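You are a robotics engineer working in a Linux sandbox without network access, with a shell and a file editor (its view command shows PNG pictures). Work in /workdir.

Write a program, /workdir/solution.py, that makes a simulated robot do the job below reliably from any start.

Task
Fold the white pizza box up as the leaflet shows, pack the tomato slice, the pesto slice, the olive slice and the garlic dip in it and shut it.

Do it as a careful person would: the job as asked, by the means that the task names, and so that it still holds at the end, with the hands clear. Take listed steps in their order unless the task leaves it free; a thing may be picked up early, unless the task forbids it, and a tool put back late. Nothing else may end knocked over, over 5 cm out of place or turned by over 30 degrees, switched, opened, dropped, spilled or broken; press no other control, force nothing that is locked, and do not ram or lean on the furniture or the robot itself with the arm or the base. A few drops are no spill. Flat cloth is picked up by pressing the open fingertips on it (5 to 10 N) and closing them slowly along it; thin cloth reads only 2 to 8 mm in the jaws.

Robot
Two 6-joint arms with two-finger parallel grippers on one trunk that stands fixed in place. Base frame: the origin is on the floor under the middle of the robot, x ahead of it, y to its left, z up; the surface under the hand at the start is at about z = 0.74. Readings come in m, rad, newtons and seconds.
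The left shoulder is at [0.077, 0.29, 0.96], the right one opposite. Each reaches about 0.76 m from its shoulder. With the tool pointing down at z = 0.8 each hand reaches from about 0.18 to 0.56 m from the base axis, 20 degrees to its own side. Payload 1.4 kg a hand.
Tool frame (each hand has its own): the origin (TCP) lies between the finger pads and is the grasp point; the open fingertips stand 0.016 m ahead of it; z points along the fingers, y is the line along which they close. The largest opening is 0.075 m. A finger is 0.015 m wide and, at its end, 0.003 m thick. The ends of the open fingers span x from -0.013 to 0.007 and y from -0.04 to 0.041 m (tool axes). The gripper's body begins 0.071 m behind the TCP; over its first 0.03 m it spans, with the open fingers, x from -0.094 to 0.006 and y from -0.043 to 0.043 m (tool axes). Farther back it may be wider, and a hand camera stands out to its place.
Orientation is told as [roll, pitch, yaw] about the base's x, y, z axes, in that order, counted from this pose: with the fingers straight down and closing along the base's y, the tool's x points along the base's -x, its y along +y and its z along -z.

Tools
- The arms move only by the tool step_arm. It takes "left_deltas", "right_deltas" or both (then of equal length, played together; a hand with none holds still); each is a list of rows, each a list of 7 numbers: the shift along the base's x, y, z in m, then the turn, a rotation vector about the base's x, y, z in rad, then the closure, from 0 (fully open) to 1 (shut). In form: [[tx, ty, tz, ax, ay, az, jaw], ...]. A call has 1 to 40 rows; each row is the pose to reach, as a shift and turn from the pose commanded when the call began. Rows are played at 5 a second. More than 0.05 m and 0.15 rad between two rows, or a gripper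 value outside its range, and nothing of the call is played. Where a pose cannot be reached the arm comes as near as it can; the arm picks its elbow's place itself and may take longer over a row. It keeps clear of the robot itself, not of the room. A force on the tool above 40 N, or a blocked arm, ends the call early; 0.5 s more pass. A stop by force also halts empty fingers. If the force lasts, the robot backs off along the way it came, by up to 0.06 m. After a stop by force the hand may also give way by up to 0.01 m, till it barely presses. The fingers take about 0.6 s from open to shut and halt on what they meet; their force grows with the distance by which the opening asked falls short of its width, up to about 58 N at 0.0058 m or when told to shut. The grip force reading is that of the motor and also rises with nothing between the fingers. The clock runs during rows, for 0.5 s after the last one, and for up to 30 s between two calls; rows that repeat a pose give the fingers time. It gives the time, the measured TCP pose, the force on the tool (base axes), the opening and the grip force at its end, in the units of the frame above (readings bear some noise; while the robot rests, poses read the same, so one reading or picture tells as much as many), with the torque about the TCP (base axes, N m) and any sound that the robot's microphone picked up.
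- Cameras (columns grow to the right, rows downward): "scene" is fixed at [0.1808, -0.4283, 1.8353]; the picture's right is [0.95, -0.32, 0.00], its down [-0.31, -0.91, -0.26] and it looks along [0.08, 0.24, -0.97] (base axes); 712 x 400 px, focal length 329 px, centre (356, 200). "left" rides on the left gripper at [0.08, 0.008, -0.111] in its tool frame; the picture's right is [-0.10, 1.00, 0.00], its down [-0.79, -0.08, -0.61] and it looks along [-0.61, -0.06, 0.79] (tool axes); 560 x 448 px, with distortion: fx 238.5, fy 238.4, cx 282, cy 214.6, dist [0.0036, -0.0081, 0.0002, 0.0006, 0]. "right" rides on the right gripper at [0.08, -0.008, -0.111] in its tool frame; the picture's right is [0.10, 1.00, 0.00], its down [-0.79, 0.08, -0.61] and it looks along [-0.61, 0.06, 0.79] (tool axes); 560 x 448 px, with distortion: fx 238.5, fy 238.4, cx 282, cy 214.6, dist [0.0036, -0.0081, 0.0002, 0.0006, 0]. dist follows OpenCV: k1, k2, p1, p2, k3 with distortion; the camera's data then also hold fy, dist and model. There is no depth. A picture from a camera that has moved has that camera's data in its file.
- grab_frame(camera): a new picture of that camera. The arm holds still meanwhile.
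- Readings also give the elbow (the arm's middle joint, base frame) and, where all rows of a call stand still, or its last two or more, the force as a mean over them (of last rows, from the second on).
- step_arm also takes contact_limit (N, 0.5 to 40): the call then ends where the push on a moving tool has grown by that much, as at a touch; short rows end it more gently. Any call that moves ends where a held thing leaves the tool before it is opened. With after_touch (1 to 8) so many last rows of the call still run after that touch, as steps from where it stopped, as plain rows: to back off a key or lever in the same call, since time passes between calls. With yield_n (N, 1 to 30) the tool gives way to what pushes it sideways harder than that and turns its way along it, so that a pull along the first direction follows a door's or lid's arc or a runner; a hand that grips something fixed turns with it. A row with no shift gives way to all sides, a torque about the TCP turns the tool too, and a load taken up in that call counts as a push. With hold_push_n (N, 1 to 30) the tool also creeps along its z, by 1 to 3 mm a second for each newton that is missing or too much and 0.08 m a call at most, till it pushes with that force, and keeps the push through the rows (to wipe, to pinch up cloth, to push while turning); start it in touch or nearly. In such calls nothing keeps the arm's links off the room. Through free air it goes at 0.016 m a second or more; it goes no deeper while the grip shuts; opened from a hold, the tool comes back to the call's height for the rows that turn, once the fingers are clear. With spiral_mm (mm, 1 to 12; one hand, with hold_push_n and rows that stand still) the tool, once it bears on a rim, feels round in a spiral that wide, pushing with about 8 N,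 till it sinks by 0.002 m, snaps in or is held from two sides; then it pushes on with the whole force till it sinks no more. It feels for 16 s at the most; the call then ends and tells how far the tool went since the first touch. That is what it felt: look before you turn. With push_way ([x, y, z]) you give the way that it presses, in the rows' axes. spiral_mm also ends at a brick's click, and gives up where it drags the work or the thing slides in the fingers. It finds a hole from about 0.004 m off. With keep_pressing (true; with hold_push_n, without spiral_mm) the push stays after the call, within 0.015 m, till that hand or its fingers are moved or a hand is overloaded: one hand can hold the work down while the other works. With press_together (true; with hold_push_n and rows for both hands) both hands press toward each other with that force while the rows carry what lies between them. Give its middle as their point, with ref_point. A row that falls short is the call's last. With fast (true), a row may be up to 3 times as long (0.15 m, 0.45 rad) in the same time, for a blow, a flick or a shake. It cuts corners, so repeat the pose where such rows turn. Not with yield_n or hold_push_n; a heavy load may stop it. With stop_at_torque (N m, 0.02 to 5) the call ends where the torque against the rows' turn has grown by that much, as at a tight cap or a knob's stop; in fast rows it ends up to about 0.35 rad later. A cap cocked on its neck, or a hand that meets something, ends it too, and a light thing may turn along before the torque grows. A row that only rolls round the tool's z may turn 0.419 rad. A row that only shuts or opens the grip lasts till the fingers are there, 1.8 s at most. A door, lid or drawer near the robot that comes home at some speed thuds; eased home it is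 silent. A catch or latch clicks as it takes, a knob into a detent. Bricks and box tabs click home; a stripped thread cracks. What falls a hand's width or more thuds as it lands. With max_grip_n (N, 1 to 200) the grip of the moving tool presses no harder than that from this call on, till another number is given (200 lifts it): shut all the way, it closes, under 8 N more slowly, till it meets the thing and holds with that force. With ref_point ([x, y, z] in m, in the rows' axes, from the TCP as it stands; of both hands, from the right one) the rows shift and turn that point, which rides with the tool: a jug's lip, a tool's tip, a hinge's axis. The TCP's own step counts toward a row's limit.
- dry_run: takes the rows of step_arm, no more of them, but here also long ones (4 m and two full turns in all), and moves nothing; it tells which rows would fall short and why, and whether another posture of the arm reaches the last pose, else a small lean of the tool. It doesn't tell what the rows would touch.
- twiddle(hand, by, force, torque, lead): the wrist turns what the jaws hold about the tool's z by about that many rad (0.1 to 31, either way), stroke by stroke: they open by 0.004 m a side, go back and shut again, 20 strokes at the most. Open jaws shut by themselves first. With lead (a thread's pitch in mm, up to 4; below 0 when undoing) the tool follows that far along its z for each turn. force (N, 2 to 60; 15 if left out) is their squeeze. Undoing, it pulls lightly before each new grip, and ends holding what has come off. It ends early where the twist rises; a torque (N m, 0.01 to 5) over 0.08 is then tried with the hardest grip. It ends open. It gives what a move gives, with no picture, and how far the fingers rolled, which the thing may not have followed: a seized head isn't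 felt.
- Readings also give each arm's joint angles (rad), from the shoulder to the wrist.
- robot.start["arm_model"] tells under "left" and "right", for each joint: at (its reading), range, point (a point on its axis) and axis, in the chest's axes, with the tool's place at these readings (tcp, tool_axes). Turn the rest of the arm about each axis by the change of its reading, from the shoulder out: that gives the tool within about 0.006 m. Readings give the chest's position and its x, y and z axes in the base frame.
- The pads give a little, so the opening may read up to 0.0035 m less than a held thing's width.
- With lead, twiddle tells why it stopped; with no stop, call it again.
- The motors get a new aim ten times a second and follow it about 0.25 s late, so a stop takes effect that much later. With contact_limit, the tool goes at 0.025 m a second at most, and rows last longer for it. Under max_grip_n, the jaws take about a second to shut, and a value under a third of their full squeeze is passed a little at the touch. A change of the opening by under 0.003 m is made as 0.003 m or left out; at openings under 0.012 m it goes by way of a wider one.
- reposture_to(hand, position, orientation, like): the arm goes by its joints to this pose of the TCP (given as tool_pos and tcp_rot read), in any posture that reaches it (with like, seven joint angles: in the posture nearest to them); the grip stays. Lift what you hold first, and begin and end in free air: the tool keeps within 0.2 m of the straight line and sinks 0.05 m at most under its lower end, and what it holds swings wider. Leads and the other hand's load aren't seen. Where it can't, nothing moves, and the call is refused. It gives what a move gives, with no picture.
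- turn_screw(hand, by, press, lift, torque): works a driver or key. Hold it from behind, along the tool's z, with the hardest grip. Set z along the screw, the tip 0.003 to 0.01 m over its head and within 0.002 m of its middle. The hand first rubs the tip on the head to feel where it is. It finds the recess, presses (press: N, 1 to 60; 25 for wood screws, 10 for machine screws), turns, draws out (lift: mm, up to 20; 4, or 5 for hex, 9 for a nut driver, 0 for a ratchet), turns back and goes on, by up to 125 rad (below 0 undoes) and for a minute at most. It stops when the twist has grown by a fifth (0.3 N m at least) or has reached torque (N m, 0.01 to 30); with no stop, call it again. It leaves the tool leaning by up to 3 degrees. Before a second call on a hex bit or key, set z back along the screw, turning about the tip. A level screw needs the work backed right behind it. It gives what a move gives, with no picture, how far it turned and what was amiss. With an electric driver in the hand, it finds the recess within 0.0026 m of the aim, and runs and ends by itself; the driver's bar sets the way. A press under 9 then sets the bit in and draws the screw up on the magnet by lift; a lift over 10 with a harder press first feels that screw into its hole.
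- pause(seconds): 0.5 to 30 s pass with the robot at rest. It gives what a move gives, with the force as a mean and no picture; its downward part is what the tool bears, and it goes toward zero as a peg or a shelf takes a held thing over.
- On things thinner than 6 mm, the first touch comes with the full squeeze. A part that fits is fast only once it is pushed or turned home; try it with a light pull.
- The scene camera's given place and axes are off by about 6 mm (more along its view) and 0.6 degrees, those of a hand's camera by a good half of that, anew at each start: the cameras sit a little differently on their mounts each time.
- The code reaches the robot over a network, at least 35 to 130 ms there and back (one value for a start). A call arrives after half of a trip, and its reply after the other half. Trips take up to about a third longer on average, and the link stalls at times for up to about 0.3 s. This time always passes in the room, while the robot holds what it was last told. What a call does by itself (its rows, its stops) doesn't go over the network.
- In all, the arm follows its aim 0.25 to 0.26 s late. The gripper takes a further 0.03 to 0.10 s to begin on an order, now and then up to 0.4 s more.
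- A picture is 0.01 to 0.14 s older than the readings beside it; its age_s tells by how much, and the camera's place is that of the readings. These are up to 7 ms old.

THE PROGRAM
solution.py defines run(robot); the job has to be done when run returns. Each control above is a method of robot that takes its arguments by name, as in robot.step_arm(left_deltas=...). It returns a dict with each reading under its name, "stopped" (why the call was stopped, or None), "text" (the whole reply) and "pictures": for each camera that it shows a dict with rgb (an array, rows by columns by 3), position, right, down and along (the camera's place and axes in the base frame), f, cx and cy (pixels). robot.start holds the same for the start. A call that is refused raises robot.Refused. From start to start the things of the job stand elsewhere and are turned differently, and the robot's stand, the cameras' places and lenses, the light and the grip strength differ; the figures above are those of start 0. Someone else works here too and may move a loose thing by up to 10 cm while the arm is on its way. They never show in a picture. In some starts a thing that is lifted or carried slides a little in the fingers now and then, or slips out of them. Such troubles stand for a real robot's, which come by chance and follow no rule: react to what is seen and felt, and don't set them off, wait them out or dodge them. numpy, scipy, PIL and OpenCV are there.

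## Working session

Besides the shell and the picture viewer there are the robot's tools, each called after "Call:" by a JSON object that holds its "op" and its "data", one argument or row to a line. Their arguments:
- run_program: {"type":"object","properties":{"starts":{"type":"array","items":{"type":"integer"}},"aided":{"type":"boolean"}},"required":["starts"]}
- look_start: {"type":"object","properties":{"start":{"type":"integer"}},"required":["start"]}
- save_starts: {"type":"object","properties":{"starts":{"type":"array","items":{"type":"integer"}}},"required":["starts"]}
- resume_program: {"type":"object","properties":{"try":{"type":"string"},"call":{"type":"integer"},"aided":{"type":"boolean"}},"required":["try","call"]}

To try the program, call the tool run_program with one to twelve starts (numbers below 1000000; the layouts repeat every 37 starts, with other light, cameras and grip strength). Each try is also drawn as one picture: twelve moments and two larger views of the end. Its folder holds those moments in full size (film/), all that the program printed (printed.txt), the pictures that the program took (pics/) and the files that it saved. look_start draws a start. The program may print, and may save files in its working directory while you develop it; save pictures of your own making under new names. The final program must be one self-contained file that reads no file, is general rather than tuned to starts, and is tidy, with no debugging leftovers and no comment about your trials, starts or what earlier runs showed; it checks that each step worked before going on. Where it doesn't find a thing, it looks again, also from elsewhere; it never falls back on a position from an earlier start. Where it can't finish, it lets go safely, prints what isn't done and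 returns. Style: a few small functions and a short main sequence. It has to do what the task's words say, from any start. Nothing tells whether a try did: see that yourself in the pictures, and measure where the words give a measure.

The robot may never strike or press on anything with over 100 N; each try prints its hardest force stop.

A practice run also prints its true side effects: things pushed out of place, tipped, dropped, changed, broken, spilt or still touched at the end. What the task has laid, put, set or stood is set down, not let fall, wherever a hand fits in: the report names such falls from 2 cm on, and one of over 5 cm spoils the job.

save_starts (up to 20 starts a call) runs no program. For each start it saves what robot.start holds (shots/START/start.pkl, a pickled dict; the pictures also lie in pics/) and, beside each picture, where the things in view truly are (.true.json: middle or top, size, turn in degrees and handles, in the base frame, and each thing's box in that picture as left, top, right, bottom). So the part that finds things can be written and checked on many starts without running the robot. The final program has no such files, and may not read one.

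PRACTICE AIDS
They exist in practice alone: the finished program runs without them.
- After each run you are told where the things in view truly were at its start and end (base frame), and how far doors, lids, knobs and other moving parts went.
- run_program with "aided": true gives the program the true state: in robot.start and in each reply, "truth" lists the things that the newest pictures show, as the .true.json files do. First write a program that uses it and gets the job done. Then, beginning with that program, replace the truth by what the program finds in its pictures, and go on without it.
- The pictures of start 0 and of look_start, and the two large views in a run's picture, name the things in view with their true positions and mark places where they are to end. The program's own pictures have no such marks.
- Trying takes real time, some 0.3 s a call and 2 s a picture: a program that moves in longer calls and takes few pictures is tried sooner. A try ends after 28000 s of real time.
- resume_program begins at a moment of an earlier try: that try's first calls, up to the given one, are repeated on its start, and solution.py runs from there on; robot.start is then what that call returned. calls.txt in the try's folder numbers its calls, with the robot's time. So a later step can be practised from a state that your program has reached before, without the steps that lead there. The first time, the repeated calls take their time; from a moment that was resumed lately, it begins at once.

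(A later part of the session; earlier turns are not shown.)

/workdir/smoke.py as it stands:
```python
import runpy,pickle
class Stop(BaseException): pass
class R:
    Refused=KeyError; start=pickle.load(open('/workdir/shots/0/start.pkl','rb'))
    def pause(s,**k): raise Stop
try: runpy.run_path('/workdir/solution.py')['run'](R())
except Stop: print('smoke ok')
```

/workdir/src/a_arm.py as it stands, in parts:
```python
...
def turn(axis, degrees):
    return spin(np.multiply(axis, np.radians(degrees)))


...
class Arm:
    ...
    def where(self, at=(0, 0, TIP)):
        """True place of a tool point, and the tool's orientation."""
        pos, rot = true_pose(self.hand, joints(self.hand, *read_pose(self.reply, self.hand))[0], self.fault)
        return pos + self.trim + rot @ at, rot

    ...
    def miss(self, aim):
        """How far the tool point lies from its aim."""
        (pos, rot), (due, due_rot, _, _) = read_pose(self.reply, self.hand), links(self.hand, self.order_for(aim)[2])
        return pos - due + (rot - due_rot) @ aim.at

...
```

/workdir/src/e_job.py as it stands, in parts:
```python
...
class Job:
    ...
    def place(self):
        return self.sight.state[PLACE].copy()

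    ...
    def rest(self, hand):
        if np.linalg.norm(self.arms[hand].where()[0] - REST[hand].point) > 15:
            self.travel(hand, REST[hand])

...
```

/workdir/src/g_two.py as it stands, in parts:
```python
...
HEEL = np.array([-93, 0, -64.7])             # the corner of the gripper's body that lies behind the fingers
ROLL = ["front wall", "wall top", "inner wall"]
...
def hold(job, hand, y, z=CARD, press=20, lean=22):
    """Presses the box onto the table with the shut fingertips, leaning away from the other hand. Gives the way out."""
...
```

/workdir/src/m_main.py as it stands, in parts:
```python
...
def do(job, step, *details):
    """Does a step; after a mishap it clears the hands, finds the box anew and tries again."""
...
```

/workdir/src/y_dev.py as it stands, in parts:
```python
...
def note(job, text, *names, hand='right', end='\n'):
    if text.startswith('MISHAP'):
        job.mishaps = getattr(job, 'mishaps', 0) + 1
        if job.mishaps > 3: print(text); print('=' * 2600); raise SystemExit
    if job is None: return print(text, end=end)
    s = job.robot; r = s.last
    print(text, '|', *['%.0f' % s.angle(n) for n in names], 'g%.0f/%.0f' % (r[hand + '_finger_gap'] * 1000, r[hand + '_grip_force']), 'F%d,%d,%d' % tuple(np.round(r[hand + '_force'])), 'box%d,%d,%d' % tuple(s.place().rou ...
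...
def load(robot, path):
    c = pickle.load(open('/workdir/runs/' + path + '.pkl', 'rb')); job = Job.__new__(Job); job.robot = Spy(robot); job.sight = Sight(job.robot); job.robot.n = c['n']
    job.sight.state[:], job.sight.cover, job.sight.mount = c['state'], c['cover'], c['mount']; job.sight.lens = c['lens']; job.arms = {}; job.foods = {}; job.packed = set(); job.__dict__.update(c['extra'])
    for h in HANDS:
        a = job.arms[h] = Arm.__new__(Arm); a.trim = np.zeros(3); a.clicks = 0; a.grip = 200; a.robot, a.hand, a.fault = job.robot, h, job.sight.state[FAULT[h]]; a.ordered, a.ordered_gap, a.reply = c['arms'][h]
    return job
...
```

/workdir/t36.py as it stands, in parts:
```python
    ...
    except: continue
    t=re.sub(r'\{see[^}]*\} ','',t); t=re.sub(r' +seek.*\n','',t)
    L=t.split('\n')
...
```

```bash
cd /workdir && cat src/f_fold.py && cat src/y_dev.py && cat mk.sh
```

```text
# ---------------------------------------------------------------- creasing a panel that lies on the table

def pinch_gap(anchor, length, fold, lean):
    """Opening at which the outer finger touches a panel, with the inner fingertip `anchor` inside the crease."""
    if fold - lean > 90:
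        return ((anchor - 2) * sin(fold) + 1.5 + 1.5 * cos(fold)) / sin(fold - lean)
    return (anchor - 2) * cos(lean) + length * cos(fold - lean) + 1.5 * sin(fold - lean) - 1.5


def pinch_aims(name, grasp, place):
    """Gives a function that makes the aims of a pinch across a crease of the box at this place."""
    along, sense, tilt = grasp
    out = turn(Z, place[2]) @ [*PANELS[name].out, 0]
    crease = np.cross(Z, out)
    point = [*place[:2], TABLE + CARD] + turn(Z, place[2]) @ [*PANELS[name].hinge, 0] + crease * along
    upright = turn(out, tilt) @ np.array([sense * crease, sense * out, -Z]).T

    def aim(anchor, lean, gap, height=0.0, press=0.0, squeeze=0.0):
        return Aim(point - out * anchor + Z * height, turn(crease, -lean) @ upright, max(0, gap - squeeze),
                   (-6 * np.sign(upright[2, 0].round(2)), -sense * (gap / 2 + 2), TIP), -press * (Z + out * 0.25 * (squeeze > 0)))
    return aim


def best_pinch(job, name, path, spots, tilts=range(-30, 31, 10), later=lambda grasp: []):
    """The pinch that best keeps the aims path(aim) clear of the box, and these and later(grasp) in reach."""
    def rate(grasp):
        aims = path(pinch_aims(name, grasp, job.place))
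        return job.arms["right"].margin(aims + later(grasp)), job.room(aims[1:], (name, "inner wall"))

    def cost(grasp):
        margin, room = rate(grasp)
        return abs(grasp[2]) / 300 + abs(grasp[0]) / 1000 - min(margin, 0.2) - min(room, 6) / 20 + 10 * (margin < 0.02)

    return min(((along, sense, tilt) for along in spots for sense in (1, -1) for tilt in tilts), key=cost)


def land(arm, aim, press):
    """Sets the fingertips down and presses; aim(height, press) makes the aims. Gives the height at which they rest."""
    arm.move([aim(4, 0), aim(-1, 0), aim(-1, 2), aim(-1, 6)], speed=90)
    level = arm.miss(aim(0, 6))[2]
    arm.move([aim(level, share * press) for share in (0.5, 0.7, 0.85, 1)])
    return level


def nudge(job, name, length, fold, bend):
    """Holds the card down with the inner finger, and rolls the panel up with the outer one, by bend at most."""
    arm = job.arms["right"]
    anchor, rise = min(length, 71 - length * cos(fold)), length * sin(fold)
    start, roll, press = (-2, 30, 20) if fold < 7 else (0, 38, 19) if fold < 18 else (0, 37, 18)
    steep, gap = fold > 34, pinch_gap(anchor, length, fold, start)
    wide = min(OPEN, gap + 9)
    grasp = best_pinch(job, name, lambda aim: [aim(anchor, 0, OPEN, 80), aim(anchor, start, wide, 0, press),
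                                               aim(anchor, roll, 55, 0, press), aim(anchor, roll, 15 if steep else 55, 0, press)],
                       (-50, -25, 0, 25, 50) if "side" in name else (-25, 0, 20))
    job.approach("right", pinch_aims(name, grasp, job.place)(anchor, start, OPEN, rise + 20))
    aim = pinch_aims(name, grasp, job.place)
    level = land(arm, lambda height, push: aim(anchor, start, wide, height, push), press)
    if fold < 7:
        inner = np.array(aim(anchor, start, wide).at)
        start += np.degrees((arm.where(inner)[0][2] - arm.where(inner * (1, -1, 1))[0][2] - 2.6) / wide)
        arm.move([aim(anchor, start, wide, level, press)])
    arm.move([aim(anchor, start, 71 if wide > 71 else gap, level, press)]
             + [aim(anchor, start, gap, level, press, 8 if fold < 7 else 5)] * 3, grip=13)
    note(None, f'{name} {fold:.0f} {grasp} lev {level:.1f} gap {arm.gap:.0f}/{gap:.0f}', end=' ')
    inside, path = anchor + (arm.gap - gap) * (not steep), []
    for lean in np.arange(roll, start + 1, -4)[::-1]:
        top = min(bend, lean + np.degrees(np.arcsin(min(1, (inside * sin(lean) + rise) / length))))
        gap = pinch_gap(inside, length, top, lean)
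        path.append(aim(anchor, lean, gap, level, press, 8 - 3 * lean / roll if fold < 7 else 2 + 2 * lean / roll * (not steep)))
    if steep:
        top = min(bend, roll + np.degrees(np.arccos((2.3 - inside) * cos(roll) / length)))
        path += [aim(anchor, roll, width, level, press, 2) for width in np.arange(pinch_gap(inside - 2, length, top, roll), gap, 3.2)[::-1]]
    held = arm.move(path, wait=9 if steep else 5 * (fold >= 7), grip=20 if steep else 13)
    note(None, f'top {top:.0f} is {job.robot.angle(name):.0f}', end=' ')
    if held:
        arm.move([aim(anchor, lean, gap, level, push) for lean, gap, push in
                  np.linspace((roll, arm.gap + 3, press), (roll / 2, max(arm.gap + 12, 55), 6), 7)])
    point, rot = arm.where()
    arm.move([Aim(point + 5 * Z, rot, min(OPEN, arm.gap + 8)), Aim(point + 25 * Z, rot), aim(anchor, 0, OPEN, 70)])
    return min(0.72 * top - 12, 86)


def crease(job, name, length, bend, goal):
    """Works on a crease till it stays at goal or beyond."""
    seen = "inner wall" if name == "wall top" else name
    for _ in range(14):
        fold = job.sight.angle(seen)
        if fold > goal:
            return
        job.sight.expect(seen, nudge(job, name, length, fold, bend + 5 * (fold > bend / 2)), 12)
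        for other_name, panel in PANELS.items():
            if name in (other_name, panel.parent) and other_name != seen and (name != seen or job.sight.angle(seen) > 70):
                job.sight.expect(other_name, -8 if name == seen else 3, 3.9)
        job.sight.loosen(10, 3)
        job.look("right", [seen])
        note(job, f'-> {job.sight.angle(seen):.0f}', seen)
    raise Failed(f"the {name} does not stay up")


def take_wall(job, name, spots, tilts=range(-30, 31, 10), later=lambda grasp: []):
    """Shuts the right hand on an upright panel, leaning so as not to bend it inward. Gives the grasp."""
    arm = job.arms["right"]
    grasp = best_pinch(job, name, lambda aim: [aim(20, 0, 40, 75), aim(20, 0, 40, 20)], spots, tilts, later)
    job.approach("right", pinch_aims(name, grasp, job.place)(37, 0, OPEN, 70))
    aim = pinch_aims(name, grasp, job.place)
    arm.move([aim(20, 0, 36, 60), aim(20, 0, 36, 15), aim(2, -2.5, 0, 15)], speed=120, wait=1.6, grip=50)
    if not 0.3 < arm.gap < 8:
        let_wall_go(job, name, grasp)
        raise Failed(f"the fingers missed the {name}")
    return grasp


def let_wall_go(job, name, grasp):
    aim = pinch_aims(name, grasp, job.place)
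    job.arms["right"].move([aim(17, 0, 30, 15)] * 3 + [aim(17, 0, 30, 70)], speed=120)


def shift(job, goal):
    """Takes the box by its far side and slides it to goal, turning it early on the way."""
    for _ in range(4):
        if np.hypot(*(goal - job.place)[:2]) < 12 and abs(goal[2] - job.yaw) < 3.5:
            return
        grasp = take_wall(job, "far side", (-30, 0, 30),
                          later=lambda grasp: [pinch_aims("far side", grasp, goal)(20, 0, 40, height) for height in (20, 75)])
        places = job.place + (goal - job.place) * np.minimum(np.outer(np.linspace(0, 1, 7), (1, 1, 2)), 1)
        job.arms["right"].move([pinch_aims("far side", grasp, place)(2, -2.5, 0, 15.5) for place in places], speed=80, wait=0.4)
        job.sight.state[PLACE] = goal
        let_wall_go(job, "far side", grasp)
        job.sight.loosen(6, 3)
        job.look("right", ["far side"])
        note(job, f'shifted {job.place}')
    raise Failed("the box does not come to its place")


def drag(job):
    """Slides the blank under two fingertips to where the right hand reaches round both its sides."""
    arm = job.arms["right"]
    for _ in range(5):
        step = np.r_[np.clip(job.place[:2], (392, -370), (402, -160)) - job.place[:2], 0]
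        if abs(step[0]) < 24 and abs(step[1]) < 45:
            return
        spot = job.at(0, 0, CARD)

        def aim(rot, share, height, press=0):
            return Aim(spot + share * step + height * Z, rot, push=press * (0.55 * (share > 0) * unit(step) - Z))

        rot = reachable(job, "right", spot, [facing(bearing("right", spot))], lambda rot: [aim(rot, 0, 70), aim(rot, 0, 0, 14)])
        job.approach("right", aim(rot, 0, 70))
        level = land(arm, lambda height, press: aim(rot, 0, height, press), 14)
        arm.move([aim(rot, share, level, 14) for share in np.linspace(0.1, 1, 6)], speed=60, wait=0.2)
        arm.move([aim(rot, 1, 2), aim(rot, 1, 20)], speed=60)
        job.sight.state[PLACE] += step
        job.sight.loosen(15, 4)
        job.look("right")
        note(job, f'drag {step} level {level:.1f} {job.place}')
    raise Failed("the blank does not slide")


import pickle, os, time, traceback
np.set_printoptions(precision=1, suppress=True, linewidth=170)
TRUE = {n: n.replace('far', 'left').replace('near', 'right').replace('wing', 'lid wing').replace('flap', 'lid flap') for n in NAMES}
class Spy:
    def __init__(s, robot): s.r, s.start, s.Refused, s.T, s.n, s.last = robot, robot.start, robot.Refused, {}, 0, robot.start; s.upd(robot.start)
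    def upd(s, r):
        s.T.update({t['name'].replace('white pizza box ', ''): t for t in r.get('truth') or []})
        s.fresh = {t['name'].replace('white pizza box ', '') for t in r.get('truth') or []}
        if 'left_tool_pos' in r: s.last = r
    def __getattr__(s, k):
        def call(**kw):
            r = getattr(s.r, k)(**kw); s.n += 1; s.upd(r)
            extra = [l[:150] for l in r['text'].split('\n') if k != 'grab_frame' and not l.startswith(('left_', 'right_', 'chest', 'time', 'stopped', 'stops so far')) and 'allow a turn' not in l and l.strip()]
            if r.get('stopped') or extra: print('[!', s.n, (r.get('stopped') or '').split(';')[0].split('(the read')[0].replace('stopped in row', '').replace('the held thing left the tool', 'LEFT')[:90], *extra, end='] ')
            return r
        return call
    def pick(s, n): return int(abs(s.start['left_tool_pos'][0]) * 1e4 + 0.5) % n
    def place(s):
        b = s.T.get('white pizza box')
        return np.array([b['centre'][0] * 1000, b['centre'][1] * 1000, b['yaw'] % 360 - 180]) if b else np.zeros(3)
    def food(s, n, box=False):
        t = s.T.get(n)
        if not t: return np.zeros(3)
        c = np.array(t['centre']) * 1000; b = s.place()
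        if box: return np.r_[turn(Z, -b[2]) @ (c - (b[0], b[1], 740)), (t['yaw'] - b[2] + 90) % 180 - 90, t.get('tilt', 0)].round().astype(int)
        return np.array([c[0], c[1], t['yaw'] % 180])
    def angle(s, n): return s.T[TRUE[n]]['now'] if TRUE[n] in s.fresh and n != 'floor' else np.nan
    def angles(s): return {n: round(s.angle(n)) for n in NAMES if abs(s.angle(n)) > 2}
def note(job, text, *names, hand='right', end='\n'):
    if text.startswith('MISHAP'):
        job.mishaps = getattr(job, 'mishaps', 0) + 1
        if job.mishaps > 3: print(text); print('=' * 2600); raise SystemExit
    if job is None: return print(text, end=end)
    s = job.robot; r = s.last
    print(text, '|', *['%.0f' % s.angle(n) for n in names], 'g%.0f/%.0f' % (r[hand + '_finger_gap'] * 1000, r[hand + '_grip_force']), 'F%d,%d,%d' % tuple(np.round(r[hand + '_force'])), 'box%d,%d,%d' % tuple(s.place().round(0)), s.T.get('white pizza box', {}).get('tilt') or '')
_fit = Sight.fit
def fit(self, name, picture, **kw):
    before = (self.state.copy(), self.cover.copy()); self.met = np.zeros(1); ok = _fit(self, name, picture, **kw); s = self.robot
    true = np.array([s.angle(k) for k in NAMES]); err = self.state[ANGLES] - true
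    pickle.dump((name, picture, before, self.mount, s.place(), true), open('fit_%03d.pkl' % s.n, 'wb'))
    if not ok or np.nanmax(np.r_[0, abs(err)]) > 9.5: print('{see', s.n, name[0], '%d/%d' % (self.met.sum(), len(self.met)), self.state[PLACE] - s.place(), *['%s %.0f%+.0f' % (k, t, e) for k, t, e in zip(NAMES, true.tolist(), err.tolist()) if abs(e) > 9.5], end='} ')
    return ok
Sight.fit = fit
T0 = time.time()
def save(job, tag):
    print('== %s call %d t %.0f' % (tag, job.robot.n, job.robot.last['time']))
    pickle.dump(dict(state=job.sight.state, cover=job.sight.cover, mount=job.sight.mount, lens=job.sight.lens, n=job.robot.n, extra={k: v for k, v in job.__dict__.items() if k not in ('robot', 'sight', 'arms', 'look')},
                     arms={h: (a.ordered, a.ordered_gap, {k: v for k, v in a.reply.items() if k != 'pictures'}) for h, a in job.arms.items()}), open('ck_%s.pkl' % tag, 'wb'))
def load(robot, path):
    c = pickle.load(open('/workdir/runs/' + path + '.pkl', 'rb')); job = Job.__new__(Job); job.robot = Spy(robot); job.sight = Sight(job.robot); job.robot.n = c['n']
    job.sight.state[:], job.sight.cover, job.sight.mount = c['state'], c['cover'], c['mount']; job.sight.lens = c['lens']; job.arms = {}; job.foods = {}; job.packed = set(); job.__dict__.update(c['extra'])
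    for h in HANDS:
        a = job.arms[h] = Arm.__new__(Arm); a.trim = np.zeros(3); a.clicks = 0; a.grip = 200; a.robot, a.hand, a.fault = job.robot, h, job.sight.state[FAULT[h]]; a.ordered, a.ordered_gap, a.reply = c['arms'][h]
    return job
_run = run
def run(robot):
    _run(Spy(robot)); print('=' * 2600)
#!/bin/bash
cat /workdir/src/[a-w]_*.py /workdir/src/y_dev.py /workdir/$1 > /workdir/solution.py && python3 -m py_compile /workdir/solution.py
```

```bash
cd /workdir && cat src/a_arm.py src/e_job.py
```

```text
"""Folds the pizza box, packs the three slices and the dip, and shuts the lid.

Lengths are in mm, angles in degrees unless named otherwise, forces in N.
The box frame has its origin under the middle of the floor panel, Y toward the
front wall and X to the side that is farther from the robot.
"""
from collections import namedtuple
from contextlib import suppress

import cv2
import numpy as np
from scipy.ndimage import map_coordinates
from scipy.spatial.distance import cdist
from scipy.spatial.transform import Rotation

X, Y, Z = np.eye(3)
TABLE = 740.0
HANDS = ("left", "right")
DOWN = np.diag([-1.0, 1.0, -1.0])


class Failed(Exception):
    """A step cannot be finished."""


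def spin(vector):
    """Rotation matrix of a rotation vector in rad."""
    return cv2.Rodrigues(np.asarray(vector, float))[0]


def turn(axis, degrees):
    return spin(np.multiply(axis, np.radians(degrees)))


def between(start, end):
    """Rotation vector in rad that takes one orientation to another."""
    return Rotation.from_matrix(end @ start.T).as_rotvec()


def sin(degrees):
    return np.sin(np.radians(degrees))


def cos(degrees):
    return np.cos(np.radians(degrees))


def unit(vector):
    return vector / (np.linalg.norm(vector, axis=-1, keepdims=True) + 1e-12)


# ---------------------------------------------------------------- the arms

SHOULDER = {"left": np.array([60.0, 300, 960]), "right": np.array([60.0, -300, 960])}
UPPER, FORE, WRIST, ELBOW_BEND = 264.0, 252.2, 74.0, 0.2403
WRIST_TO_TCP = np.array([44.0, 0, 166.3])
JOINT_LIMIT = np.array([2.5, 2.059, 3.054, 1.536, 1.536, 2.059])
STIFFNESS = np.array([360, 360, 360, 14, 14, 10]) * 1e3      # of the joints, N mm per rad
FLEX = np.array([0, 0.5, 1.2, 9, 9, 0]) * 1e-6               # bending the motors do not read, rad per N mm
TIP, OPEN, FULL_GRIP = 15.5, 75.0, 200
PLATE_FRONT, PLATE_BOTTOM = 180, 815                         # the room that the robot keeps round its own plate

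# A place for the hand: tool point `at` is at `point` and pushes on what it touches with `push`.
Aim = namedtuple("Aim", "point rot gap at push", defaults=(OPEN, (0, 0, TIP), (0, 0, 0)))


def joints(hand, pos, rot):
    """Joint angles in rad for a TCP pose, and how far (rad) they keep from their limits."""
    wrist = pos - rot @ WRIST_TO_TCP - SHOULDER[hand]
    azimuth = np.arctan2(wrist[1], wrist[0])
    local = spin(-azimuth * Z) @ rot
    pitch = np.arctan2(local[0, 2], local[2, 2]) % (2 * np.pi)
    side = np.arcsin(np.clip(local[1, 2], -1, 1))
    rest = (spin(pitch * Y) @ spin(-side * X)).T @ local
    out = np.hypot(*wrist[:2]) - 20 - WRIST * np.sin(pitch)
    up = wrist[2] - WRIST * np.cos(pitch)
    span = np.hypot(out, up)
    elbow = np.arccos(np.clip((span ** 2 - UPPER ** 2 - FORE ** 2) / (2 * UPPER * FORE), -1, 1))
    lift = np.arctan2(out, up) - np.arctan2(FORE * np.sin(elbow), UPPER + FORE * np.cos(elbow))
    q = np.array([azimuth, lift, elbow + ELBOW_BEND, pitch - lift - elbow - ELBOW_BEND, side,
                  np.arctan2(rest[1, 0], rest[0, 0])])
    return q, min((UPPER + FORE - span) / 100, *(JOINT_LIMIT - abs(q)))


def links(hand, q):
    """TCP pose, and a point on each joint's axis and its direction."""
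    base = spin(q[0] * Z)
    shoulder = SHOULDER[hand] + base @ (20 * X)
    elbow = shoulder + base @ spin(q[1] * Y) @ (UPPER * Z)
    knuckle = elbow + base @ spin((q[1] + q[2] - ELBOW_BEND) * Y) @ (FORE * Z)
    pitched = base @ spin(q[1:4].sum() * Y)
    wrist = knuckle + pitched @ (WRIST * Z)
    rot = pitched @ spin(-q[4] * X) @ spin(q[5] * Z)
    points = np.array([SHOULDER[hand], shoulder, elbow, knuckle, wrist, wrist])
    axes = np.array([Z, base @ Y, base @ Y, base @ Y, -pitched @ X, rot @ Z])
    return wrist + rot @ WRIST_TO_TCP, rot, points, axes


def torques(hand, q, point=(0, 0, 0), force=(0, 0, 0)):
    """Joint torques in N mm from the arm's weight, and from a force on the tool."""
    _, rot, points, axes = links(hand, q)

    def moments(place, load):
        return np.sum(np.cross(place - points, load) * axes, axis=1)

    masses = ((2, 1.5, points[1:3].mean(0)), (3, 1.5, points[2:4].mean(0)), (4, 0.4, points[4]),
              (5, 0.8, points[4] + rot @ (10, 0, 80)))
    weight = sum(moments(place, -9.8 * mass * Z) * (np.arange(6) < upto) for upto, mass, place in masses)
    return weight, moments(point, force)


def true_pose(hand, q, fault):
    """Where the TCP is when the motors read q; fault holds joint offsets, base tilt and a shift."""
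    pos, rot, _, _ = links(hand, q + fault[:6] + FLEX * torques(hand, q)[0])
    tilt = spin(fault[6:9])
    return SHOULDER[hand] + tilt @ (pos - SHOULDER[hand]) + fault[9:12], tilt @ rot


def hand_points(gap):
    """Points on the gripper and its camera, in the tool frame."""
    points = [(x, y, z) for x in np.linspace(-94, 6, 5) for y in (-45, 0, 45) for z in (-71, -101)]
    points += [(x, y, z) for x in (-73, -44, -15, 30) for y in (-25, 25) for z in (-130, -180)]
    points += [(x, y, z) for x in (65, 100) for y in (-22, 22) for z in (-105, -135)]
    for z, back, thick in ((0, -20, 7), (-22, -40, 13), (-39, -60, 19), (-54, -94, 24)):
        points += [(x, s * (gap / 2 + thick), z) for x in (back, back / 2, 6) for s in (1, -1)]
    return np.array(points, float)


def hand_at(aim):
    return aim.point + (hand_points(aim.gap) - aim.at) @ aim.rot.T


def read_pose(reply, hand):
    return (np.multiply(reply[hand + "_tool_pos"], 1000),
            Rotation.from_euler("xyz", reply[hand + "_tcp_rot"]).as_matrix() @ DOWN)


class Arm:
    """Moves one hand to true places, allowing for its faults and for the give of its joints."""

    def __init__(self, robot, hand, fault):
        self.robot, self.hand, self.fault = robot, hand, fault
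        self.reply = robot.start
        self.ordered = read_pose(robot.start, hand)
        self.ordered_gap, self.grip, self.clicks = OPEN, FULL_GRIP, 0
        self.trim = np.zeros(3)      # what a close look showed the tool to be off by, here

    @property
    def gap(self):
        return self.reply[self.hand + "_finger_gap"] * 1000

    @property
    def force(self):
        return np.array(self.reply[self.hand + "_force"])

    @property
    def squeeze(self):
        return self.reply[self.hand + "_grip_force"]

    def keep_gap(self, ease):
        """From now on the fingers stay where they are, or a step wider: told to shut they would creep into a soft thing."""
        self.ordered_gap = self.gap + 3.1 if ease else self.gap - self.squeeze / 10

    def where(self, at=(0, 0, TIP)):
        """True place of a tool point, and the tool's orientation."""
        pos, rot = true_pose(self.hand, joints(self.hand, *read_pose(self.reply, self.hand))[0], self.fault)
        return pos + self.trim + rot @ at, rot

    def order_for(self, aim):
        """Joint angles to order for an aim, their margin to the arm's limits, and the angles that will be read."""
        tilt = spin(-self.fault[6:9])
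        pos = aim.point - aim.rot @ aim.at - self.fault[9:12] - self.trim
        q, margin = joints(self.hand, SHOULDER[self.hand] + tilt @ (pos - SHOULDER[self.hand]), tilt @ aim.rot)
        weight, load = torques(self.hand, q, aim.point, aim.push)
        read = q - self.fault[:6] - FLEX * (weight - load)
        order = read + load / STIFFNESS
        return order, min(margin, *(JOINT_LIMIT - abs(order)), order[2] - ELBOW_BEND - 0.1), read

    def miss(self, aim):
        """How far the tool point lies from its aim."""
        (pos, rot), (due, due_rot, _, _) = read_pose(self.reply, self.hand), links(self.hand, self.order_for(aim)[2])
        return pos - due + (rot - due_rot) @ aim.at

    def margin(self, aims):
        """How well the aims keep from the joints' limits (rad) and from the robot's plate (100 mm)."""
        points = np.vstack([hand_at(aim) for aim in aims])
        return min(np.maximum(points[:, 0] - PLATE_FRONT, PLATE_BOTTOM - points[:, 2]).min() / 100,
                   *(self.order_for(aim)[1] for aim in aims))

    def poses_to(self, start, q, speed):
        """Poses from start to the joint angles q: straight, or by the joints where the turn is large or the line out of reach."""
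        end, q0 = links(self.hand, q)[:2], joints(self.hand, *start)[0]
        shift, swing = end[0] - start[0], between(start[1], end[1])
        count = int(max(np.linalg.norm(shift) * 5 / speed, np.linalg.norm(swing) / min(0.14, speed / 700))) + 1
        line = [(start[0] + shift * (i + 1) / count, spin(swing * (i + 1) / count) @ start[1]) for i in range(count)]
        if abs(q - q0)[[0, 4, 5]].max() < 0.6 and all(joints(self.hand, *pose)[1] > 0.01 for pose in line[:-1]):
            return line
        count = int(max(count - 1, abs(q - q0).sum() / 0.145, np.linalg.norm(shift) / 30)) + 1
        return [links(self.hand, q0 + (q - q0) * (i + 1) / count)[:2] for i in range(count)]

    def move(self, aims, speed=220, wait=0.0, grip=None):
        """Goes through the aims at speed mm/s and rests wait seconds; False if it was stopped.

        A limit on the grip's force lasts till the fingers have been opened.
        """
        self.grip = grip or (self.grip if self.ordered_gap < 55 else FULL_GRIP)
        steps = [(self.ordered, self.ordered_gap)]
        for aim in aims:
            q, margin, _ = self.order_for(aim)
            if margin < 0:
                raise Failed(f"the {self.hand} arm does not reach {np.round(aim.point)}")
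            poses = self.poses_to(steps[-1][0], q, speed)
            steps += zip(poses, np.linspace(steps[-1][1], aim.gap, len(poses) + 1)[1:])
        steps = steps[1:] + steps[-1:] * round(wait * 5)
        return all(self.play(steps[i:i + 40]) for i in range(0, len(steps), 40))

    def play(self, steps):
        start = self.ordered
        rows = [np.r_[(pos - start[0]) / 1000, between(start[1], rot), np.clip(1 - gap / OPEN, 0, 1)].tolist()
                for (pos, rot), gap in steps]
        try:
            self.reply = self.robot.step_arm(**{self.hand + "_deltas": rows}, max_grip_n=self.grip)
        except self.robot.Refused as refusal:
            raise Failed(f"a move was refused: {refusal}") from refusal
        self.ordered, self.ordered_gap = steps[-1]
        self.clicks += str(self.reply.get("heard")).count("click")
        short = "out of reach" in self.reply["text"]
        if short or self.reply["stopped"]:
            self.ordered = read_pose(self.reply, self.hand)
        if short:
            raise Failed(f"the {self.hand} arm falls short of its aim")
        return not self.reply["stopped"]


# ---------------------------------------------------------------- working at the box

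REST = {"left": Aim(np.array([290.0, 330, 940]), DOWN), "right": Aim(np.array([290.0, -400, 940]), DOWN)}


def facing(heading, lean=(0, 0, 0)):
    """Tool orientation: the camera looks toward heading, the hand leans along the vector lean (degrees long)."""
    return spin(np.radians(np.cross(Z, lean))) @ turn(Z, heading) @ DOWN


def other(hand):
    return HANDS[hand == "left"]


def bearing(hand, target):
    return np.degrees(np.arctan2(*(target - SHOULDER[hand])[1::-1]))


class Job:
    """The robot's two arms, and what is known of the box and of the food."""

    def __init__(self, robot):
        self.robot, self.sight, self.foods, self.packed = robot, Sight(robot), {}, set()
        self.arms = {hand: Arm(robot, hand, self.sight.state[FAULT[hand]]) for hand in HANDS}
        reply = robot.pause(seconds=0.5)
        for hand, arm in self.arms.items():
            arm.reply, arm.ordered = reply, read_pose(reply, hand)
            picture = self.grab(hand)
            (eye, axes), (pos, rot) = told_pose(picture), arm.ordered
            self.sight.mount[hand] = rot.T @ (eye - pos), rot.T @ axes
            self.sight.lens[hand] = dict(picture, clear=self.sight.clear_view(hand, picture))

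    def grab(self, camera):
        return self.robot.grab_frame(camera=camera)["pictures"][camera]

    @property
    def place(self):
        return self.sight.state[PLACE].copy()

    @property
    def yaw(self):
        return self.sight.state[2]

    def way(self, x, y, z=0):
        """A direction of the box frame in the base frame."""
        return turn(Z, self.yaw) @ (x, y, z)

    def at(self, x, y, z=0):
        """A point of the box frame in the base frame."""
        return np.r_[self.sight.state[:2], TABLE] + self.way(x, y, z)

    def panel(self, name, angles={}):
        """Origin and axes of a panel's flat coordinates, were these creases at these angles."""
        origins, frames = panel_frames(self.place, [angles.get(other, self.sight.angle(other)) for other in NAMES])
        return origins[NAMES.index(name)], frames[NAMES.index(name)]

    def snap(self, hand, aim):
        self.travel(hand, aim)
        return self.grab(hand)

    def views(self, hand, target):
        """Aims in reach and in free air from which the hand's camera sees target."""
        aims = [view_of(target, bearing(hand, target) + swing, pitch, side, distance) for swing in (-90, -45, 0, 45, 90)
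                for pitch in (-15, 5, 25, 45) for side in (-30, 0, 30) for distance in (250, 310)]
        aims = [aim for aim in aims if self.arms[hand].margin([aim]) > 0.12 and self.room([aim]) > 45]
        if not aims:
            raise Failed(f"the {hand} hand gets no view of {np.round(target)}")
        return aims

    def look(self, hand, names=()):
        """Updates the belief from the two views with a free way there and back that tell most about the named creases."""
        origins, frames = panel_frames(self.sight.state[PLACE], self.sight.state[ANGLES])
        target = np.mean([origins[i] + frames[i] @ [*PANELS[NAMES[i]].corners.mean(0), 0]
                          for i in map(NAMES.index, names or ["floor"])], 0)
        aims = self.views(hand, target)
        told = np.array([self.sight.telling(self.sight.lens[hand], aim.point, aim.rot @ self.sight.mount[hand][1], names)
                         for aim in aims])
        for _ in range(3):
            known, pictures = 0, []
            for _ in range(2):
                ranks = np.argsort(np.sum(1 / (known + told + 2), 1))
                best = next((i for i in ranks if all(self.way_to(hand, aims[i], start)[1] for start in (None, REST[hand]))), ranks[0])
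                known = known + told[best]
                told[[np.linalg.norm(aim.point - aims[best].point) < 90 for aim in aims]] = 0
                pictures.append(self.snap(hand, aims[best]))
            if self.sight.fit(hand, pictures):
                return
        raise Failed("the box is not to be seen")

    def approach(self, hand, aim):
        """Travels to an aim close over the box, and sees there by how much the fingertips are off."""
        arm, picture, expected = self.arms[hand], self.snap(hand, aim), self.place
        if not self.sight.fit(hand, [picture], slack=4) or np.hypot(*(self.place - expected)[:2]) > 18:
            raise Failed("the box has been moved")
        slack, eye = self.sight.state[SLACK], self.sight.camera(hand, picture, self.sight.state)[0]
        arm.trim = slack[:3] + np.cross(slack[3:], arm.where()[0] - eye)

    def way_to(self, hand, aim, start=None):
        """The lowest way to an aim that is well clear of the box, else the clearest; and whether it leaves room."""
        arm = self.arms[hand]
        arm.trim = np.zeros(3)
        here = start or Aim(*arm.where(), arm.ordered_gap)
        tip = aim.point + aim.rot @ np.subtract(here.at, aim.at)
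        there = aim._replace(point=tip, at=here.at, push=here.push)

        def room(way):
            poses = [links(hand, arm.order_for(here)[0])[:2]]
            for stop in way:
                poses += arm.poses_to(poses[-1], arm.order_for(stop)[0], 180)
            poses = [true_pose(hand, joints(hand, *pose)[0], arm.fault) for pose in poses]
            return self.room([Aim(*pose, max(here.gap, aim.gap), (0, 0, 0)) for pose in poses])

        def raised(stop, height, ahead=0):
            return stop._replace(point=np.maximum(stop.point, (ahead, -np.inf, TABLE + height)))

        ways = [[there]] + [[raised(here, height), raised(there, height), there] for height in (100, 150, 220, 260, 300)]
        ways += [[raised(here, height), raised(here, height, ahead), raised(there, height, ahead), raised(there, height), there]
                 for height in (100, 150, 220) for ahead in (320, 370)]
        ways = [way for way in ways if arm.margin(way) > 0] or ways[:1]
        enough = min(25, self.room([here]) - 2, self.room([there]) - 2)
        way = next((way for way in ways if room(way) >= enough), None) or max(ways, key=room)
        return way, room(way) >= min(enough, 15)

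    def travel(self, hand, aim):
        """Brings the hand through free air to an aim."""
        arm, way = self.arms[hand], self.way_to(hand, aim)[0]
        arm.move(way, wait=0.2)
        if np.linalg.norm(arm.miss(way[-1])) > 3:
            arm.ordered = read_pose(arm.reply, hand)
            arm.move(way[-1:], wait=0.2)

    def room(self, aims, besides=()):
        """Least distance of the hand, beyond its fingertips, from the table and from the box's panels."""
        points = np.vstack([hand_at(aim) for aim in aims])
        frames = zip(PANELS.items(), *panel_frames(self.sight.state[PLACE], self.sight.state[ANGLES]))
        plate = np.maximum(points[:, 0] - PLATE_FRONT + 15, PLATE_BOTTOM - points[:, 2]).min()
        return min(points[:, 2].min() - TABLE, plate, *(distance_to(points, panel, origin, frame).min()
                                                        for (name, panel), origin, frame in frames if name not in besides))

    def rest(self, hand):
        if np.linalg.norm(self.arms[hand].where()[0] - REST[hand].point) > 15:
            self.travel(hand, REST[hand])

    def let_go(self, hand):
        """Opens a hand that is down at the work, and lifts it off."""
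        arm = self.arms[hand]
        point, rot = arm.where()
        arm.ordered, gap = read_pose(arm.reply, hand), min(OPEN, arm.gap + 20)
        ways = [[Aim(point, rot, gap)] * 4 + [Aim(point + way, rot, gap)] for way in (70 * Z, -70 * rot[:, 2], 20 * Z, 0)]
        if point[2] < TABLE + 110:
            arm.move(max(ways, key=lambda way: min(arm.margin(way), 0)), speed=80)

    def withdraw(self):
        for step in (self.let_go, self.rest):
            for hand in HANDS:
                with suppress(Failed):
                    step(hand)


def reachable(job, hand, target, rots, path):
    """The first of the orientations, leant toward the shoulder as need be, that keeps path(rot) well in reach."""
    inward = unit((SHOULDER[hand] - target) * (1, 1, 0))
    rots = [spin(np.radians(lean) * np.cross(Z, inward)) @ rot for lean in range(0, 41, 5) for rot in rots]
    return max(rots, key=lambda rot: min(job.arms[hand].margin(path(rot)), 0.12))


def view_of(target, heading, pitch, side, distance):
    """An aim from which a hand's camera sees target in the clear part of its picture."""
    rot = facing(heading, turn(Z, heading) @ (-pitch, side, 0))
    return Aim(target - distance * rot @ unit(np.array([-0.3, 0, 1])), rot, at=(80, 0, -111))


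def find_box(job):
    """Finds the flat blank from above; failing that with the hands aside, and then with their own cameras."""
    for camera in ("scene", "scene", "right", "left"):
        picture = job.grab(camera)
        score, place = find_blank(job.sight.prepare(camera, picture), *job.sight.camera(camera, picture, job.sight.state))
        job.sight.state[PLACE] = place
        if score > 1 and job.sight.fit(camera, [picture]):
            return
        for hand in HANDS:
            job.rest(hand)
    raise Failed("the box's blank is not to be seen")


def calibrate(job):
    """Learns the faults of each arm from several views of the blank."""
    job.rest("left")
    for hand, spots in (("right", ((0, 60), (0, -120))), ("left", ((0, 150), (0, 100)))):
        arm, seen = job.arms[hand], 0
        for i, (swing, pitch, side) in enumerate(((0, 10, 0), (75, 0, 20), (-75, 10, -20), (0, 40, 0), (75, 25, -20), (-75, 30, 20))):
            target = job.at(*spots[i % 2])
            ahead = bearing(hand, target)
            for lean in range(0, 60, 10):
                aim = view_of(target, ahead + swing, pitch, 0, 270)
                tilt = turn(turn(Z, ahead) @ Y, -lean) @ turn(turn(Z, ahead) @ X, side)
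                aim = aim._replace(point=target + tilt @ (aim.point - target), rot=tilt @ aim.rot)
                if arm.margin([aim]) > 0.15 and (aim.point + aim.rot @ (-80, 0, 127))[2] > TABLE + 60:
                    picture = job.snap(hand, aim)
                    job.sight.fit(hand, [picture])
                    if seen < 3:
                        job.sight.learn_mount(hand, picture)
                    seen += 1
                    break
        job.rest(hand)
```

```bash
cd /workdir && for d in runs/089_start* runs/088_start* runs/087_start* runs/086_start*; do [ -f $d/printed.txt ] && { echo "$d: $(sed -E 's/\{see[^}]*\} //g' $d/printed.txt | grep -E 'clicks' | sed -E 's/.*(lift[^l]*clicks)/\1/' | cut -c1-260)"; }; done; cat src/b_box.py
```

```text
runs/089_start112: [! 262  heard: click, click] clicks 2 | 90 89 91 g10/0 F4,0,25 box378,-99,1 
runs/089_start113: [! 359  heard: click, click] clicks 2 | 90 79 100 g11/0 F1,0,0 box402,-91,1 
runs/089_start117: [! 294  heard: click, click] clicks 2 | 90 89 91 g10/0 F2,1,25 box383,-86,3 
runs/089_start118: [! 351  heard: click, click] clicks 2 | 90 89 91 g10/0 F1,3,26 box380,-101,1 
runs/089_start121: [! 384  heard: click, click] clicks 2 | 90 85 96 g10/0 F1,2,22 box385,-104,2 
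runs/089_start122: [! 338  heard: click, click] clicks 2 | 90 79 100 g12/0 F3,-2,2 box398,-92,3 
runs/089_start125: [! 304  heard: click, click] clicks 2 | 90 88 92 g10/0 F2,3,26 box379,-102,1 
runs/089_start126: 
runs/089_start127: [! 281  heard: click, click] clicks 2 | 90 89 92 g10/0 F3,1,28 box390,-93,2 
runs/089_start130: [! 262  heard: click, click] clicks 2 | 90 89 91 g12/0 F2,1,26 box387,-99,0 
runs/089_start89: 
runs/089_start91: [! 326  2 (left hand): the force on the tool passed its limit at 40 N ] [! 327  heard: click, click] clicks 2 | 90 89 91 g11/0 F0,2,28 box391,-92,0 
runs/088_start55: 
runs/088_start8: 
runs/088_start89: 
runs/088_start91: 
runs/087_start74: [! 341  heard: click, click] clicks 2 | 90 80 100 g10/1 F-2,2,1 box388,-97,1 
runs/087_start77: [! 377  heard: click, click] clicks 2 | 90 90 90 g11/0 F1,2,27 box391,-94,1 
runs/087_start78: [! 282  heard: click, click] clicks 2 | 90 79 100 g11/0 F0,1,1 box391,-96,0 
runs/087_start79: [! 295  heard: click, click] clicks 2 | 90 89 91 g10/0 F-1,1,26 box390,-93,2 
runs/087_start82: [! 310  heard: click, click] clicks 2 | 90 89 92 g10/0 F2,3,24 box379,-98,2 
runs/087_start83: [! 296  heard: click, click] clicks 2 | 90 89 92 g10/0 F3,2,27 box378,-100,1 
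runs/087_start86: [! 257  heard: click, click] clicks 2 | 90 87 93 g12/0 F0,2,25 box398,-94,2 
runs/087_start87: [! 297  heard: click, click] clicks 2 | 90 78 101 g10/0 F0,2,0 box399,-94,3 
runs/087_start89: [! 287  heard: click, click] clicks 2 | 90 78 101 g11/0 F0,0,1 box402,-96,1 
runs/087_start91: [! 284  heard: click, click] clicks 2 | 90 79 100 g11/0 F-3,1,0 box382,-95,1 
runs/087_start92: [! 295  heard: click, click] clicks 2 | 90 89 91 g10/0 F0,2,25 box387,-95,3 
runs/087_start93: [! 282  heard: click, click] clicks 2 | 90 89 92 g10/0 F4,2,26 box390,-98,0 
runs/086_start49: 


# ---------------------------------------------------------------- the blank

CARD = 3.0
# A panel hangs on its parent by a crease through `hinge`; flat, it extends from there along `out`.
Panel = namedtuple("Panel", "parent hinge out corners")


def whole(half):
    return half + [(-x, y) for x, y in half[::-1]]


def blank():
    panels = {
        "floor": Panel(None, (0, 0), (0, 1), whole([(91.5, 96.5), (91.5, -96.5)])),
        "front wall": Panel("floor", (0, 96.5), (0, 1), whole([(93, 149.5), (93, 96.5)])),
        "wall top": Panel("front wall", (0, 149.5), (0, 1), whole([(88.5, 156.5), (88.5, 149.5)])),
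        "inner wall": Panel("wall top", (0, 156.5), (0, 1), whole([(85, 207), (88, 156.5)])),
        "back wall": Panel("floor", (0, -96.5), (0, -1), whole([(91.5, -96.5), (91.5, -149.5)])),
        "lid": Panel("back wall", (0, -149.5), (0, -1), whole([(87, -149.5), (87, -333)])),
        "flap": Panel("lid", (0, -333), (0, -1), whole([(82, -333), (70, -378)])),
    }
    ear = [(94.5, 93), (94.5, 152), (131, 152), (143, 134), (143, 93)]
    wing = [(87, -155), (95, -157), (104, -163), (113, -173), (122, -185), (132, -204), (132, -309), (87, -326)]
    for name, s in (("far", 1), ("near", -1)):
        side = name + " side"
        panels[side] = Panel("floor", (91.5 * s, 0), (s, 0), [(x * s, y) for x, y in
                                                              ((91.5, 93), (145, 93), (145, -93), (91.5, -93))])
        panels[name + " wing"] = Panel("lid", (87 * s, -250), (s, 0), [(x * s, y) for x, y in wing])
        for end, e in (("front", 1), ("back", -1)):
            panels[f"{name} {end} ear"] = Panel(side, (118 * s, 93 * e), (0, e), [(x * s, y * e) for x, y in ear])
    return {name: p._replace(corners=np.float32(p.corners)) for name, p in panels.items()}


PANELS = blank()
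NAMES = list(PANELS)


def panel_edges():
    """Points round each panel: its number, the panel creased to it there (or -1), flat place and outward direction."""
    found = []
    slots = [np.float32([(s - 18.3, 87.3), (s + 18.3, 87.3), (s + 18.3, 91.7), (s - 18.3, 91.7)]) for s in (-50.4, 50.4)]
    shapes = [(i, p.corners, 1) for i, p in enumerate(PANELS.values())] + [(0, slot, -1) for slot in slots]
    for number, corners, sense in shapes:
        for a, b in zip(corners, np.roll(corners, -1, 0)):
            out = unit(b - a)[::-1] * (1, -1) * sense * np.sign(cv2.contourArea(corners, True))
            count = max(1, int(np.linalg.norm(b - a) / 6))
            for point in a + np.outer((np.arange(count) + 0.5) / count, b - a):
                partner = max(i if i != number and cv2.pointPolygonTest(p.corners, tuple(point + 0.5 * out), False) >= 0
                              else -1 for i, p in enumerate(PANELS.values()))
                beyond = 1.0 if partner >= 0 else 2.5 * (point[1] > 206.9 and 34 < abs(point[0]) < 66)
                found.append((number, partner, *(point + beyond * out), 0, *out, 0))
    found = np.array(found)
    return found[:, 0].astype(int), found[:, 1].astype(int), found[:, 2:5], found[:, 5:]


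EDGE_PANEL, EDGE_PARTNER, EDGE_POINT, EDGE_OUT = panel_edges()


def lineage(name):
    return [] if name is None else [name] + lineage(PANELS[name].parent)


CARRIES = np.array([[other in lineage(name) for other in NAMES] for name in NAMES])


def panel_frames(place, angles):
    """Origin and axes of each panel's flat coordinates, for the box at (x, y, yaw) with these crease angles."""
    frames = {None: (np.array([place[0], place[1], TABLE + CARD / 2]), turn(Z, place[2]))}
    for (name, panel), angle in zip(PANELS.items(), angles):
        origin, axes = frames[panel.parent]
        hinge, fold = np.r_[panel.hinge, 0], turn(np.cross([*panel.out, 0], Z), angle)
        frames[name] = origin + axes @ (hinge - fold @ hinge), axes @ fold
    return np.array([frames[n][0] for n in NAMES]), np.array([frames[n][1] for n in NAMES])


def hidden(points, eye, origins, axes):
    """Which points lie behind a panel, seen from the eye."""
    covered = np.zeros(len(points), bool)
    for panel, origin, frame in zip(PANELS.values(), origins, axes):
        far, near = (points - origin) @ frame, (eye - origin) @ frame
        cross = far + (near - far) * (far[:, 2] / (far[:, 2] - near[2] + 1e-9))[:, None]
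        sides = np.roll(panel.corners, -1, 0) - panel.corners
        arms = cross[:, None, :2] - panel.corners
        wind = sides[:, 0] * arms[..., 1] - sides[:, 1] * arms[..., 0]
        covered |= (far[:, 2] * near[2] < 0) & ((wind > 0).all(1) | (wind < 0).all(1))
    return covered


def distance_to(points, panel, origin, frame):
    """Distances of points from a panel's middle plane, within its outline."""
    local = (points - origin) @ frame
    outward = unit(np.roll(panel.corners, -1, 0) - panel.corners)[:, ::-1] * (1, -1)
    outward = outward * np.sign(cv2.contourArea(panel.corners, True))
    beyond = np.sum((local[:, None, :2] - panel.corners) * outward, -1).max(1)
    return np.hypot(np.maximum(beyond, 0), local[:, 2])
```

```bash
cd /workdir && for d in runs/089_start113 runs/089_start122 runs/089_start112 runs/089_start117 runs/089_start121 runs/087_start91 runs/087_start74 runs/087_start78 runs/087_start86; do echo "== $d"; sed -E 's/\{see[^}]*\} //g' $d/printed.txt | grep -B1 -A1 -E 'clicks' | cut -c1-700; done; ls runs/089_start122 | head -30; sed -n 322,342p runs/089_start122/calls.txt | cut -c1-200
```

```text
== runs/089_start113
lift | 90 57 122 g8/51 F-1,0,-7 box402,-91,1 
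[! 359  heard: click, click] clicks 2 | 90 79 100 g11/0 F1,0,0 box402,-91,1 
-> [90, 88, 92] | 90 79 100 g75/0 F2,0,0 box402,-91,1 
== runs/089_start122
hold -0.5 [ 0.2 -0.6 -0.1] lift | 90 57 122 g8/45 F-2,4,-1 box398,-93,2 
[! 338  heard: click, click] clicks 2 | 90 79 100 g12/0 F3,-2,2 box398,-92,3 
-> [90, 88, 92] | 90 78 101 g75/0 F0,-1,0 box398,-92,3 
== runs/089_start112
hold -0.8 [-1.9 -0.  -0.3] lift | 91 56 123 g8/54 F2,0,2 box379,-100,1 
[! 262  heard: click, click] clicks 2 | 90 89 91 g10/0 F4,0,25 box378,-99,1 
-> [90, 88, 92] | 90 88 91 g72/0 F-2,0,0 box378,-99,1 
== runs/089_start117
hold 0.1 [ 1.6 -0.3  0.1] lift | 91 57 122 g8/49 F1,0,-3 box384,-86,3 
[! 294  heard: click, click] clicks 2 | 90 89 91 g10/0 F2,1,25 box383,-86,3 
-> [89, 88, 92] | 90 88 91 g75/0 F0,-1,-1 box383,-86,3 
== runs/089_start121
hold -0.1 [-0.1 -0.1  0.2] lift | 91 56 123 g8/54 F2,-1,-2 box386,-104,2 
[! 384  heard: click, click] clicks 2 | 90 85 96 g10/0 F1,2,22 box385,-104,2 
-> [90, 88, 92] | 90 84 95 g75/0 F-2,0,1 box385,-104,2 
== runs/087_start91
hold 0.1 [-0.3 -0.4  0.1] lift | 91 55 123 g8/37 F2,2,2 box382,-95,0 
[! 284  heard: click, click] clicks 2 | 90 79 100 g11/0 F-3,1,0 box382,-95,1 
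-> [90, 88, 92] | 90 79 100 g73/0 F-4,0,0 box382,-95,1 
== runs/087_start74
lift | 90 71 110 g9/58 F0,1,-9 box389,-97,1 
[! 341  heard: click, click] clicks 2 | 90 80 100 g10/1 F-2,2,1 box388,-97,1 
-> [90, 88, 92] | 90 80 100 g72/0 F-3,0,0 box388,-97,1 
== runs/087_start78
hold -0.5 [-0.3 -1.6  0.3] lift | 91 57 123 g8/47 F-4,3,-7 box391,-96,0 
[! 282  heard: click, click] clicks 2 | 90 79 100 g11/0 F0,1,1 box391,-96,0 
-> [89, 88, 92] | 90 78 101 g75/0 F-1,-1,-1 box390,-96,0 
== runs/087_start86
lift | 91 55 124 g8/53 F3,-4,-1 box398,-94,2 
[! 257  heard: click, click] clicks 2 | 90 87 93 g12/0 F0,2,25 box398,-94,2 
-> [90, 88, 92] | 90 87 92 g75/0 F1,1,0 box398,-94,2 
calls.txt
ck_clear_table.pkl
ck_creasefarsid.pkl
ck_creasefarwin.pkl
ck_creaseflap.pkl
ck_creasenearsi.pkl
ck_creasenearwi.pkl
ck_creasewallto.pkl
ck_fold_back_ears.pkl
ck_fold_front_earfar.pkl
ck_fold_front_earnear.pkl
ck_pack_all.pkl
ck_packgarlic.pkl
ck_packolive .pkl
ck_packpesto .pkl
ck_packtomato.pkl
ck_raise_lid.pkl
ck_roll_front.pkl
ck_shut_lid.pkl
film
film.png
fit_004.pkl
fit_007.pkl
fit_009.pkl
fit_011.pkl
fit_014.pkl
fit_016.pkl
fit_018.pkl
fit_021.pkl
fit_023.pkl
322 826.1 s step_arm
323 826.1 s grab_frame
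324 833.0 s step_arm
325 833.1 s grab_frame
326 839.1 s step_arm
327 839.2 s grab_frame
328 840.5 s step_arm
329 842.6 s step_arm
330 844.0 s step_arm
331 848.6 s step_arm
332 848.7 s grab_frame
333 851.0 s step_arm
334 858.9 s step_arm
335 861.5 s step_arm
336 863.6 s step_arm
337 865.8 s step_arm
338 867.6 s step_arm
339 871.2 s step_arm
340 873.4 s step_arm
341 874.8 s step_arm
342 880.2 s step_arm
```

```bash
cd /workdir && cat > x24.py <<'EOF'


def run(robot):
    job = load(robot, '089_start122/ck_fold_front_earnear')
    arm = job.arms['left']
    _move = arm.move
    def move(aims, **kw):
        ok = _move(aims, **kw)
        if np.allclose(aims[-1].at, HEEL):
            p, rot = arm.where(HEEL)
            b = job.robot.place()
            local = turn(Z, -b[2]) @ (p - (b[0], b[1], 740))
            note(job, f'  heel {local} miss {arm.miss(aims[-1])} lean {np.degrees(np.arccos(-aims[-1].rot[2,2])):.0f} push {aims[-1].push[2]} est {job.place}', *ROLL, hand='left')
        return ok
    arm.move = move
    do(job, roll_front)
    for press in (15, 24, 31):
        job.rest("right")
        leave = hold(job, "left", 92.5, 55, press=press, lean=0)
        note(job, f'press {press}', *ROLL, hand='left')
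        arm.move(leave)
        note(job, f'left {press}', *ROLL, hand='left')
    print('=' * 2600)
EOF
./mk.sh x24.py && python3 smoke.py | tail -3
```

```text
Traceback (most recent call last):
  File "/workdir/smoke.py", line 6, in <module>
    try: runpy.run_path('/workdir/solution.py')['run'](R())
         ~~~~~~~~~~~~~~~~~~~~~~~~~~~~~~~~~~~~~~~~~~~~~^^^^^
  File "/workdir/solution.py", line 1740, in run
    do(job, roll_front)
    ~~^^^^^^^^^^^^^^^^^
  File "/workdir/solution.py", line 1632, in do
    step(job, *details)
    ~~~~^^^^^^^^^^^^^^^
  File "/workdir/solution.py", line 1241, in roll_front
    leave = hold(job, "right", -40, press=24)
  File "/workdir/solution.py", line 1107, in hold
    job.approach(hand, aim(85, 0, rot)._replace(gap=OPEN))
    ~~~~~~~~~~~~^^^^^^^^^^^^^^^^^^^^^^^^^^^^^^^^^^^^^^^^^^
  File "/workdir/solution.py", line 815, in approach
    arm, picture, expected = self.arms[hand], self.snap(hand, aim), self.place
                                              ~~~~~~~~~^^^^^^^^^^^
  File "/workdir/solution.py", line 781, in snap
    self.travel(hand, aim)
    ~~~~~~~~~~~^^^^^^^^^^^
  File "/workdir/solution.py", line 850, in travel
    arm.move(way, wait=0.2)
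    ~~~~~~~~^^^^^^^^^^^^^^^
  File "/workdir/solution.py", line 215, in move
    return all(self.play(steps[i:i + 40]) for i in range(0, len(steps), 40))
  File "/workdir/solution.py", line 215, in <genexpr>
    return all(self.play(steps[i:i + 40]) for i in range(0, len(steps), 40))
               ~~~~~~~~~^^^^^^^^^^^^^^^^^
  File "/workdir/solution.py", line 222, in play
    self.reply = self.robot.step_arm(**{self.hand + "_deltas": rows}, max_grip_n=self.grip)
                 ~~~~~~~~~~~~~~~~~~~^^^^^^^^^^^^^^^^^^^^^^^^^^^^^^^^^^^^^^^^^^^^^^^^^^^^^^^
  File "/workdir/solution.py", line 1679, in call
    r = getattr(s.r, k)(**kw); s.n += 1; s.upd(r)
        ~~~~~~~^^^^^^^^
AttributeError: 'R' object has no attribute 'step_arm'
```

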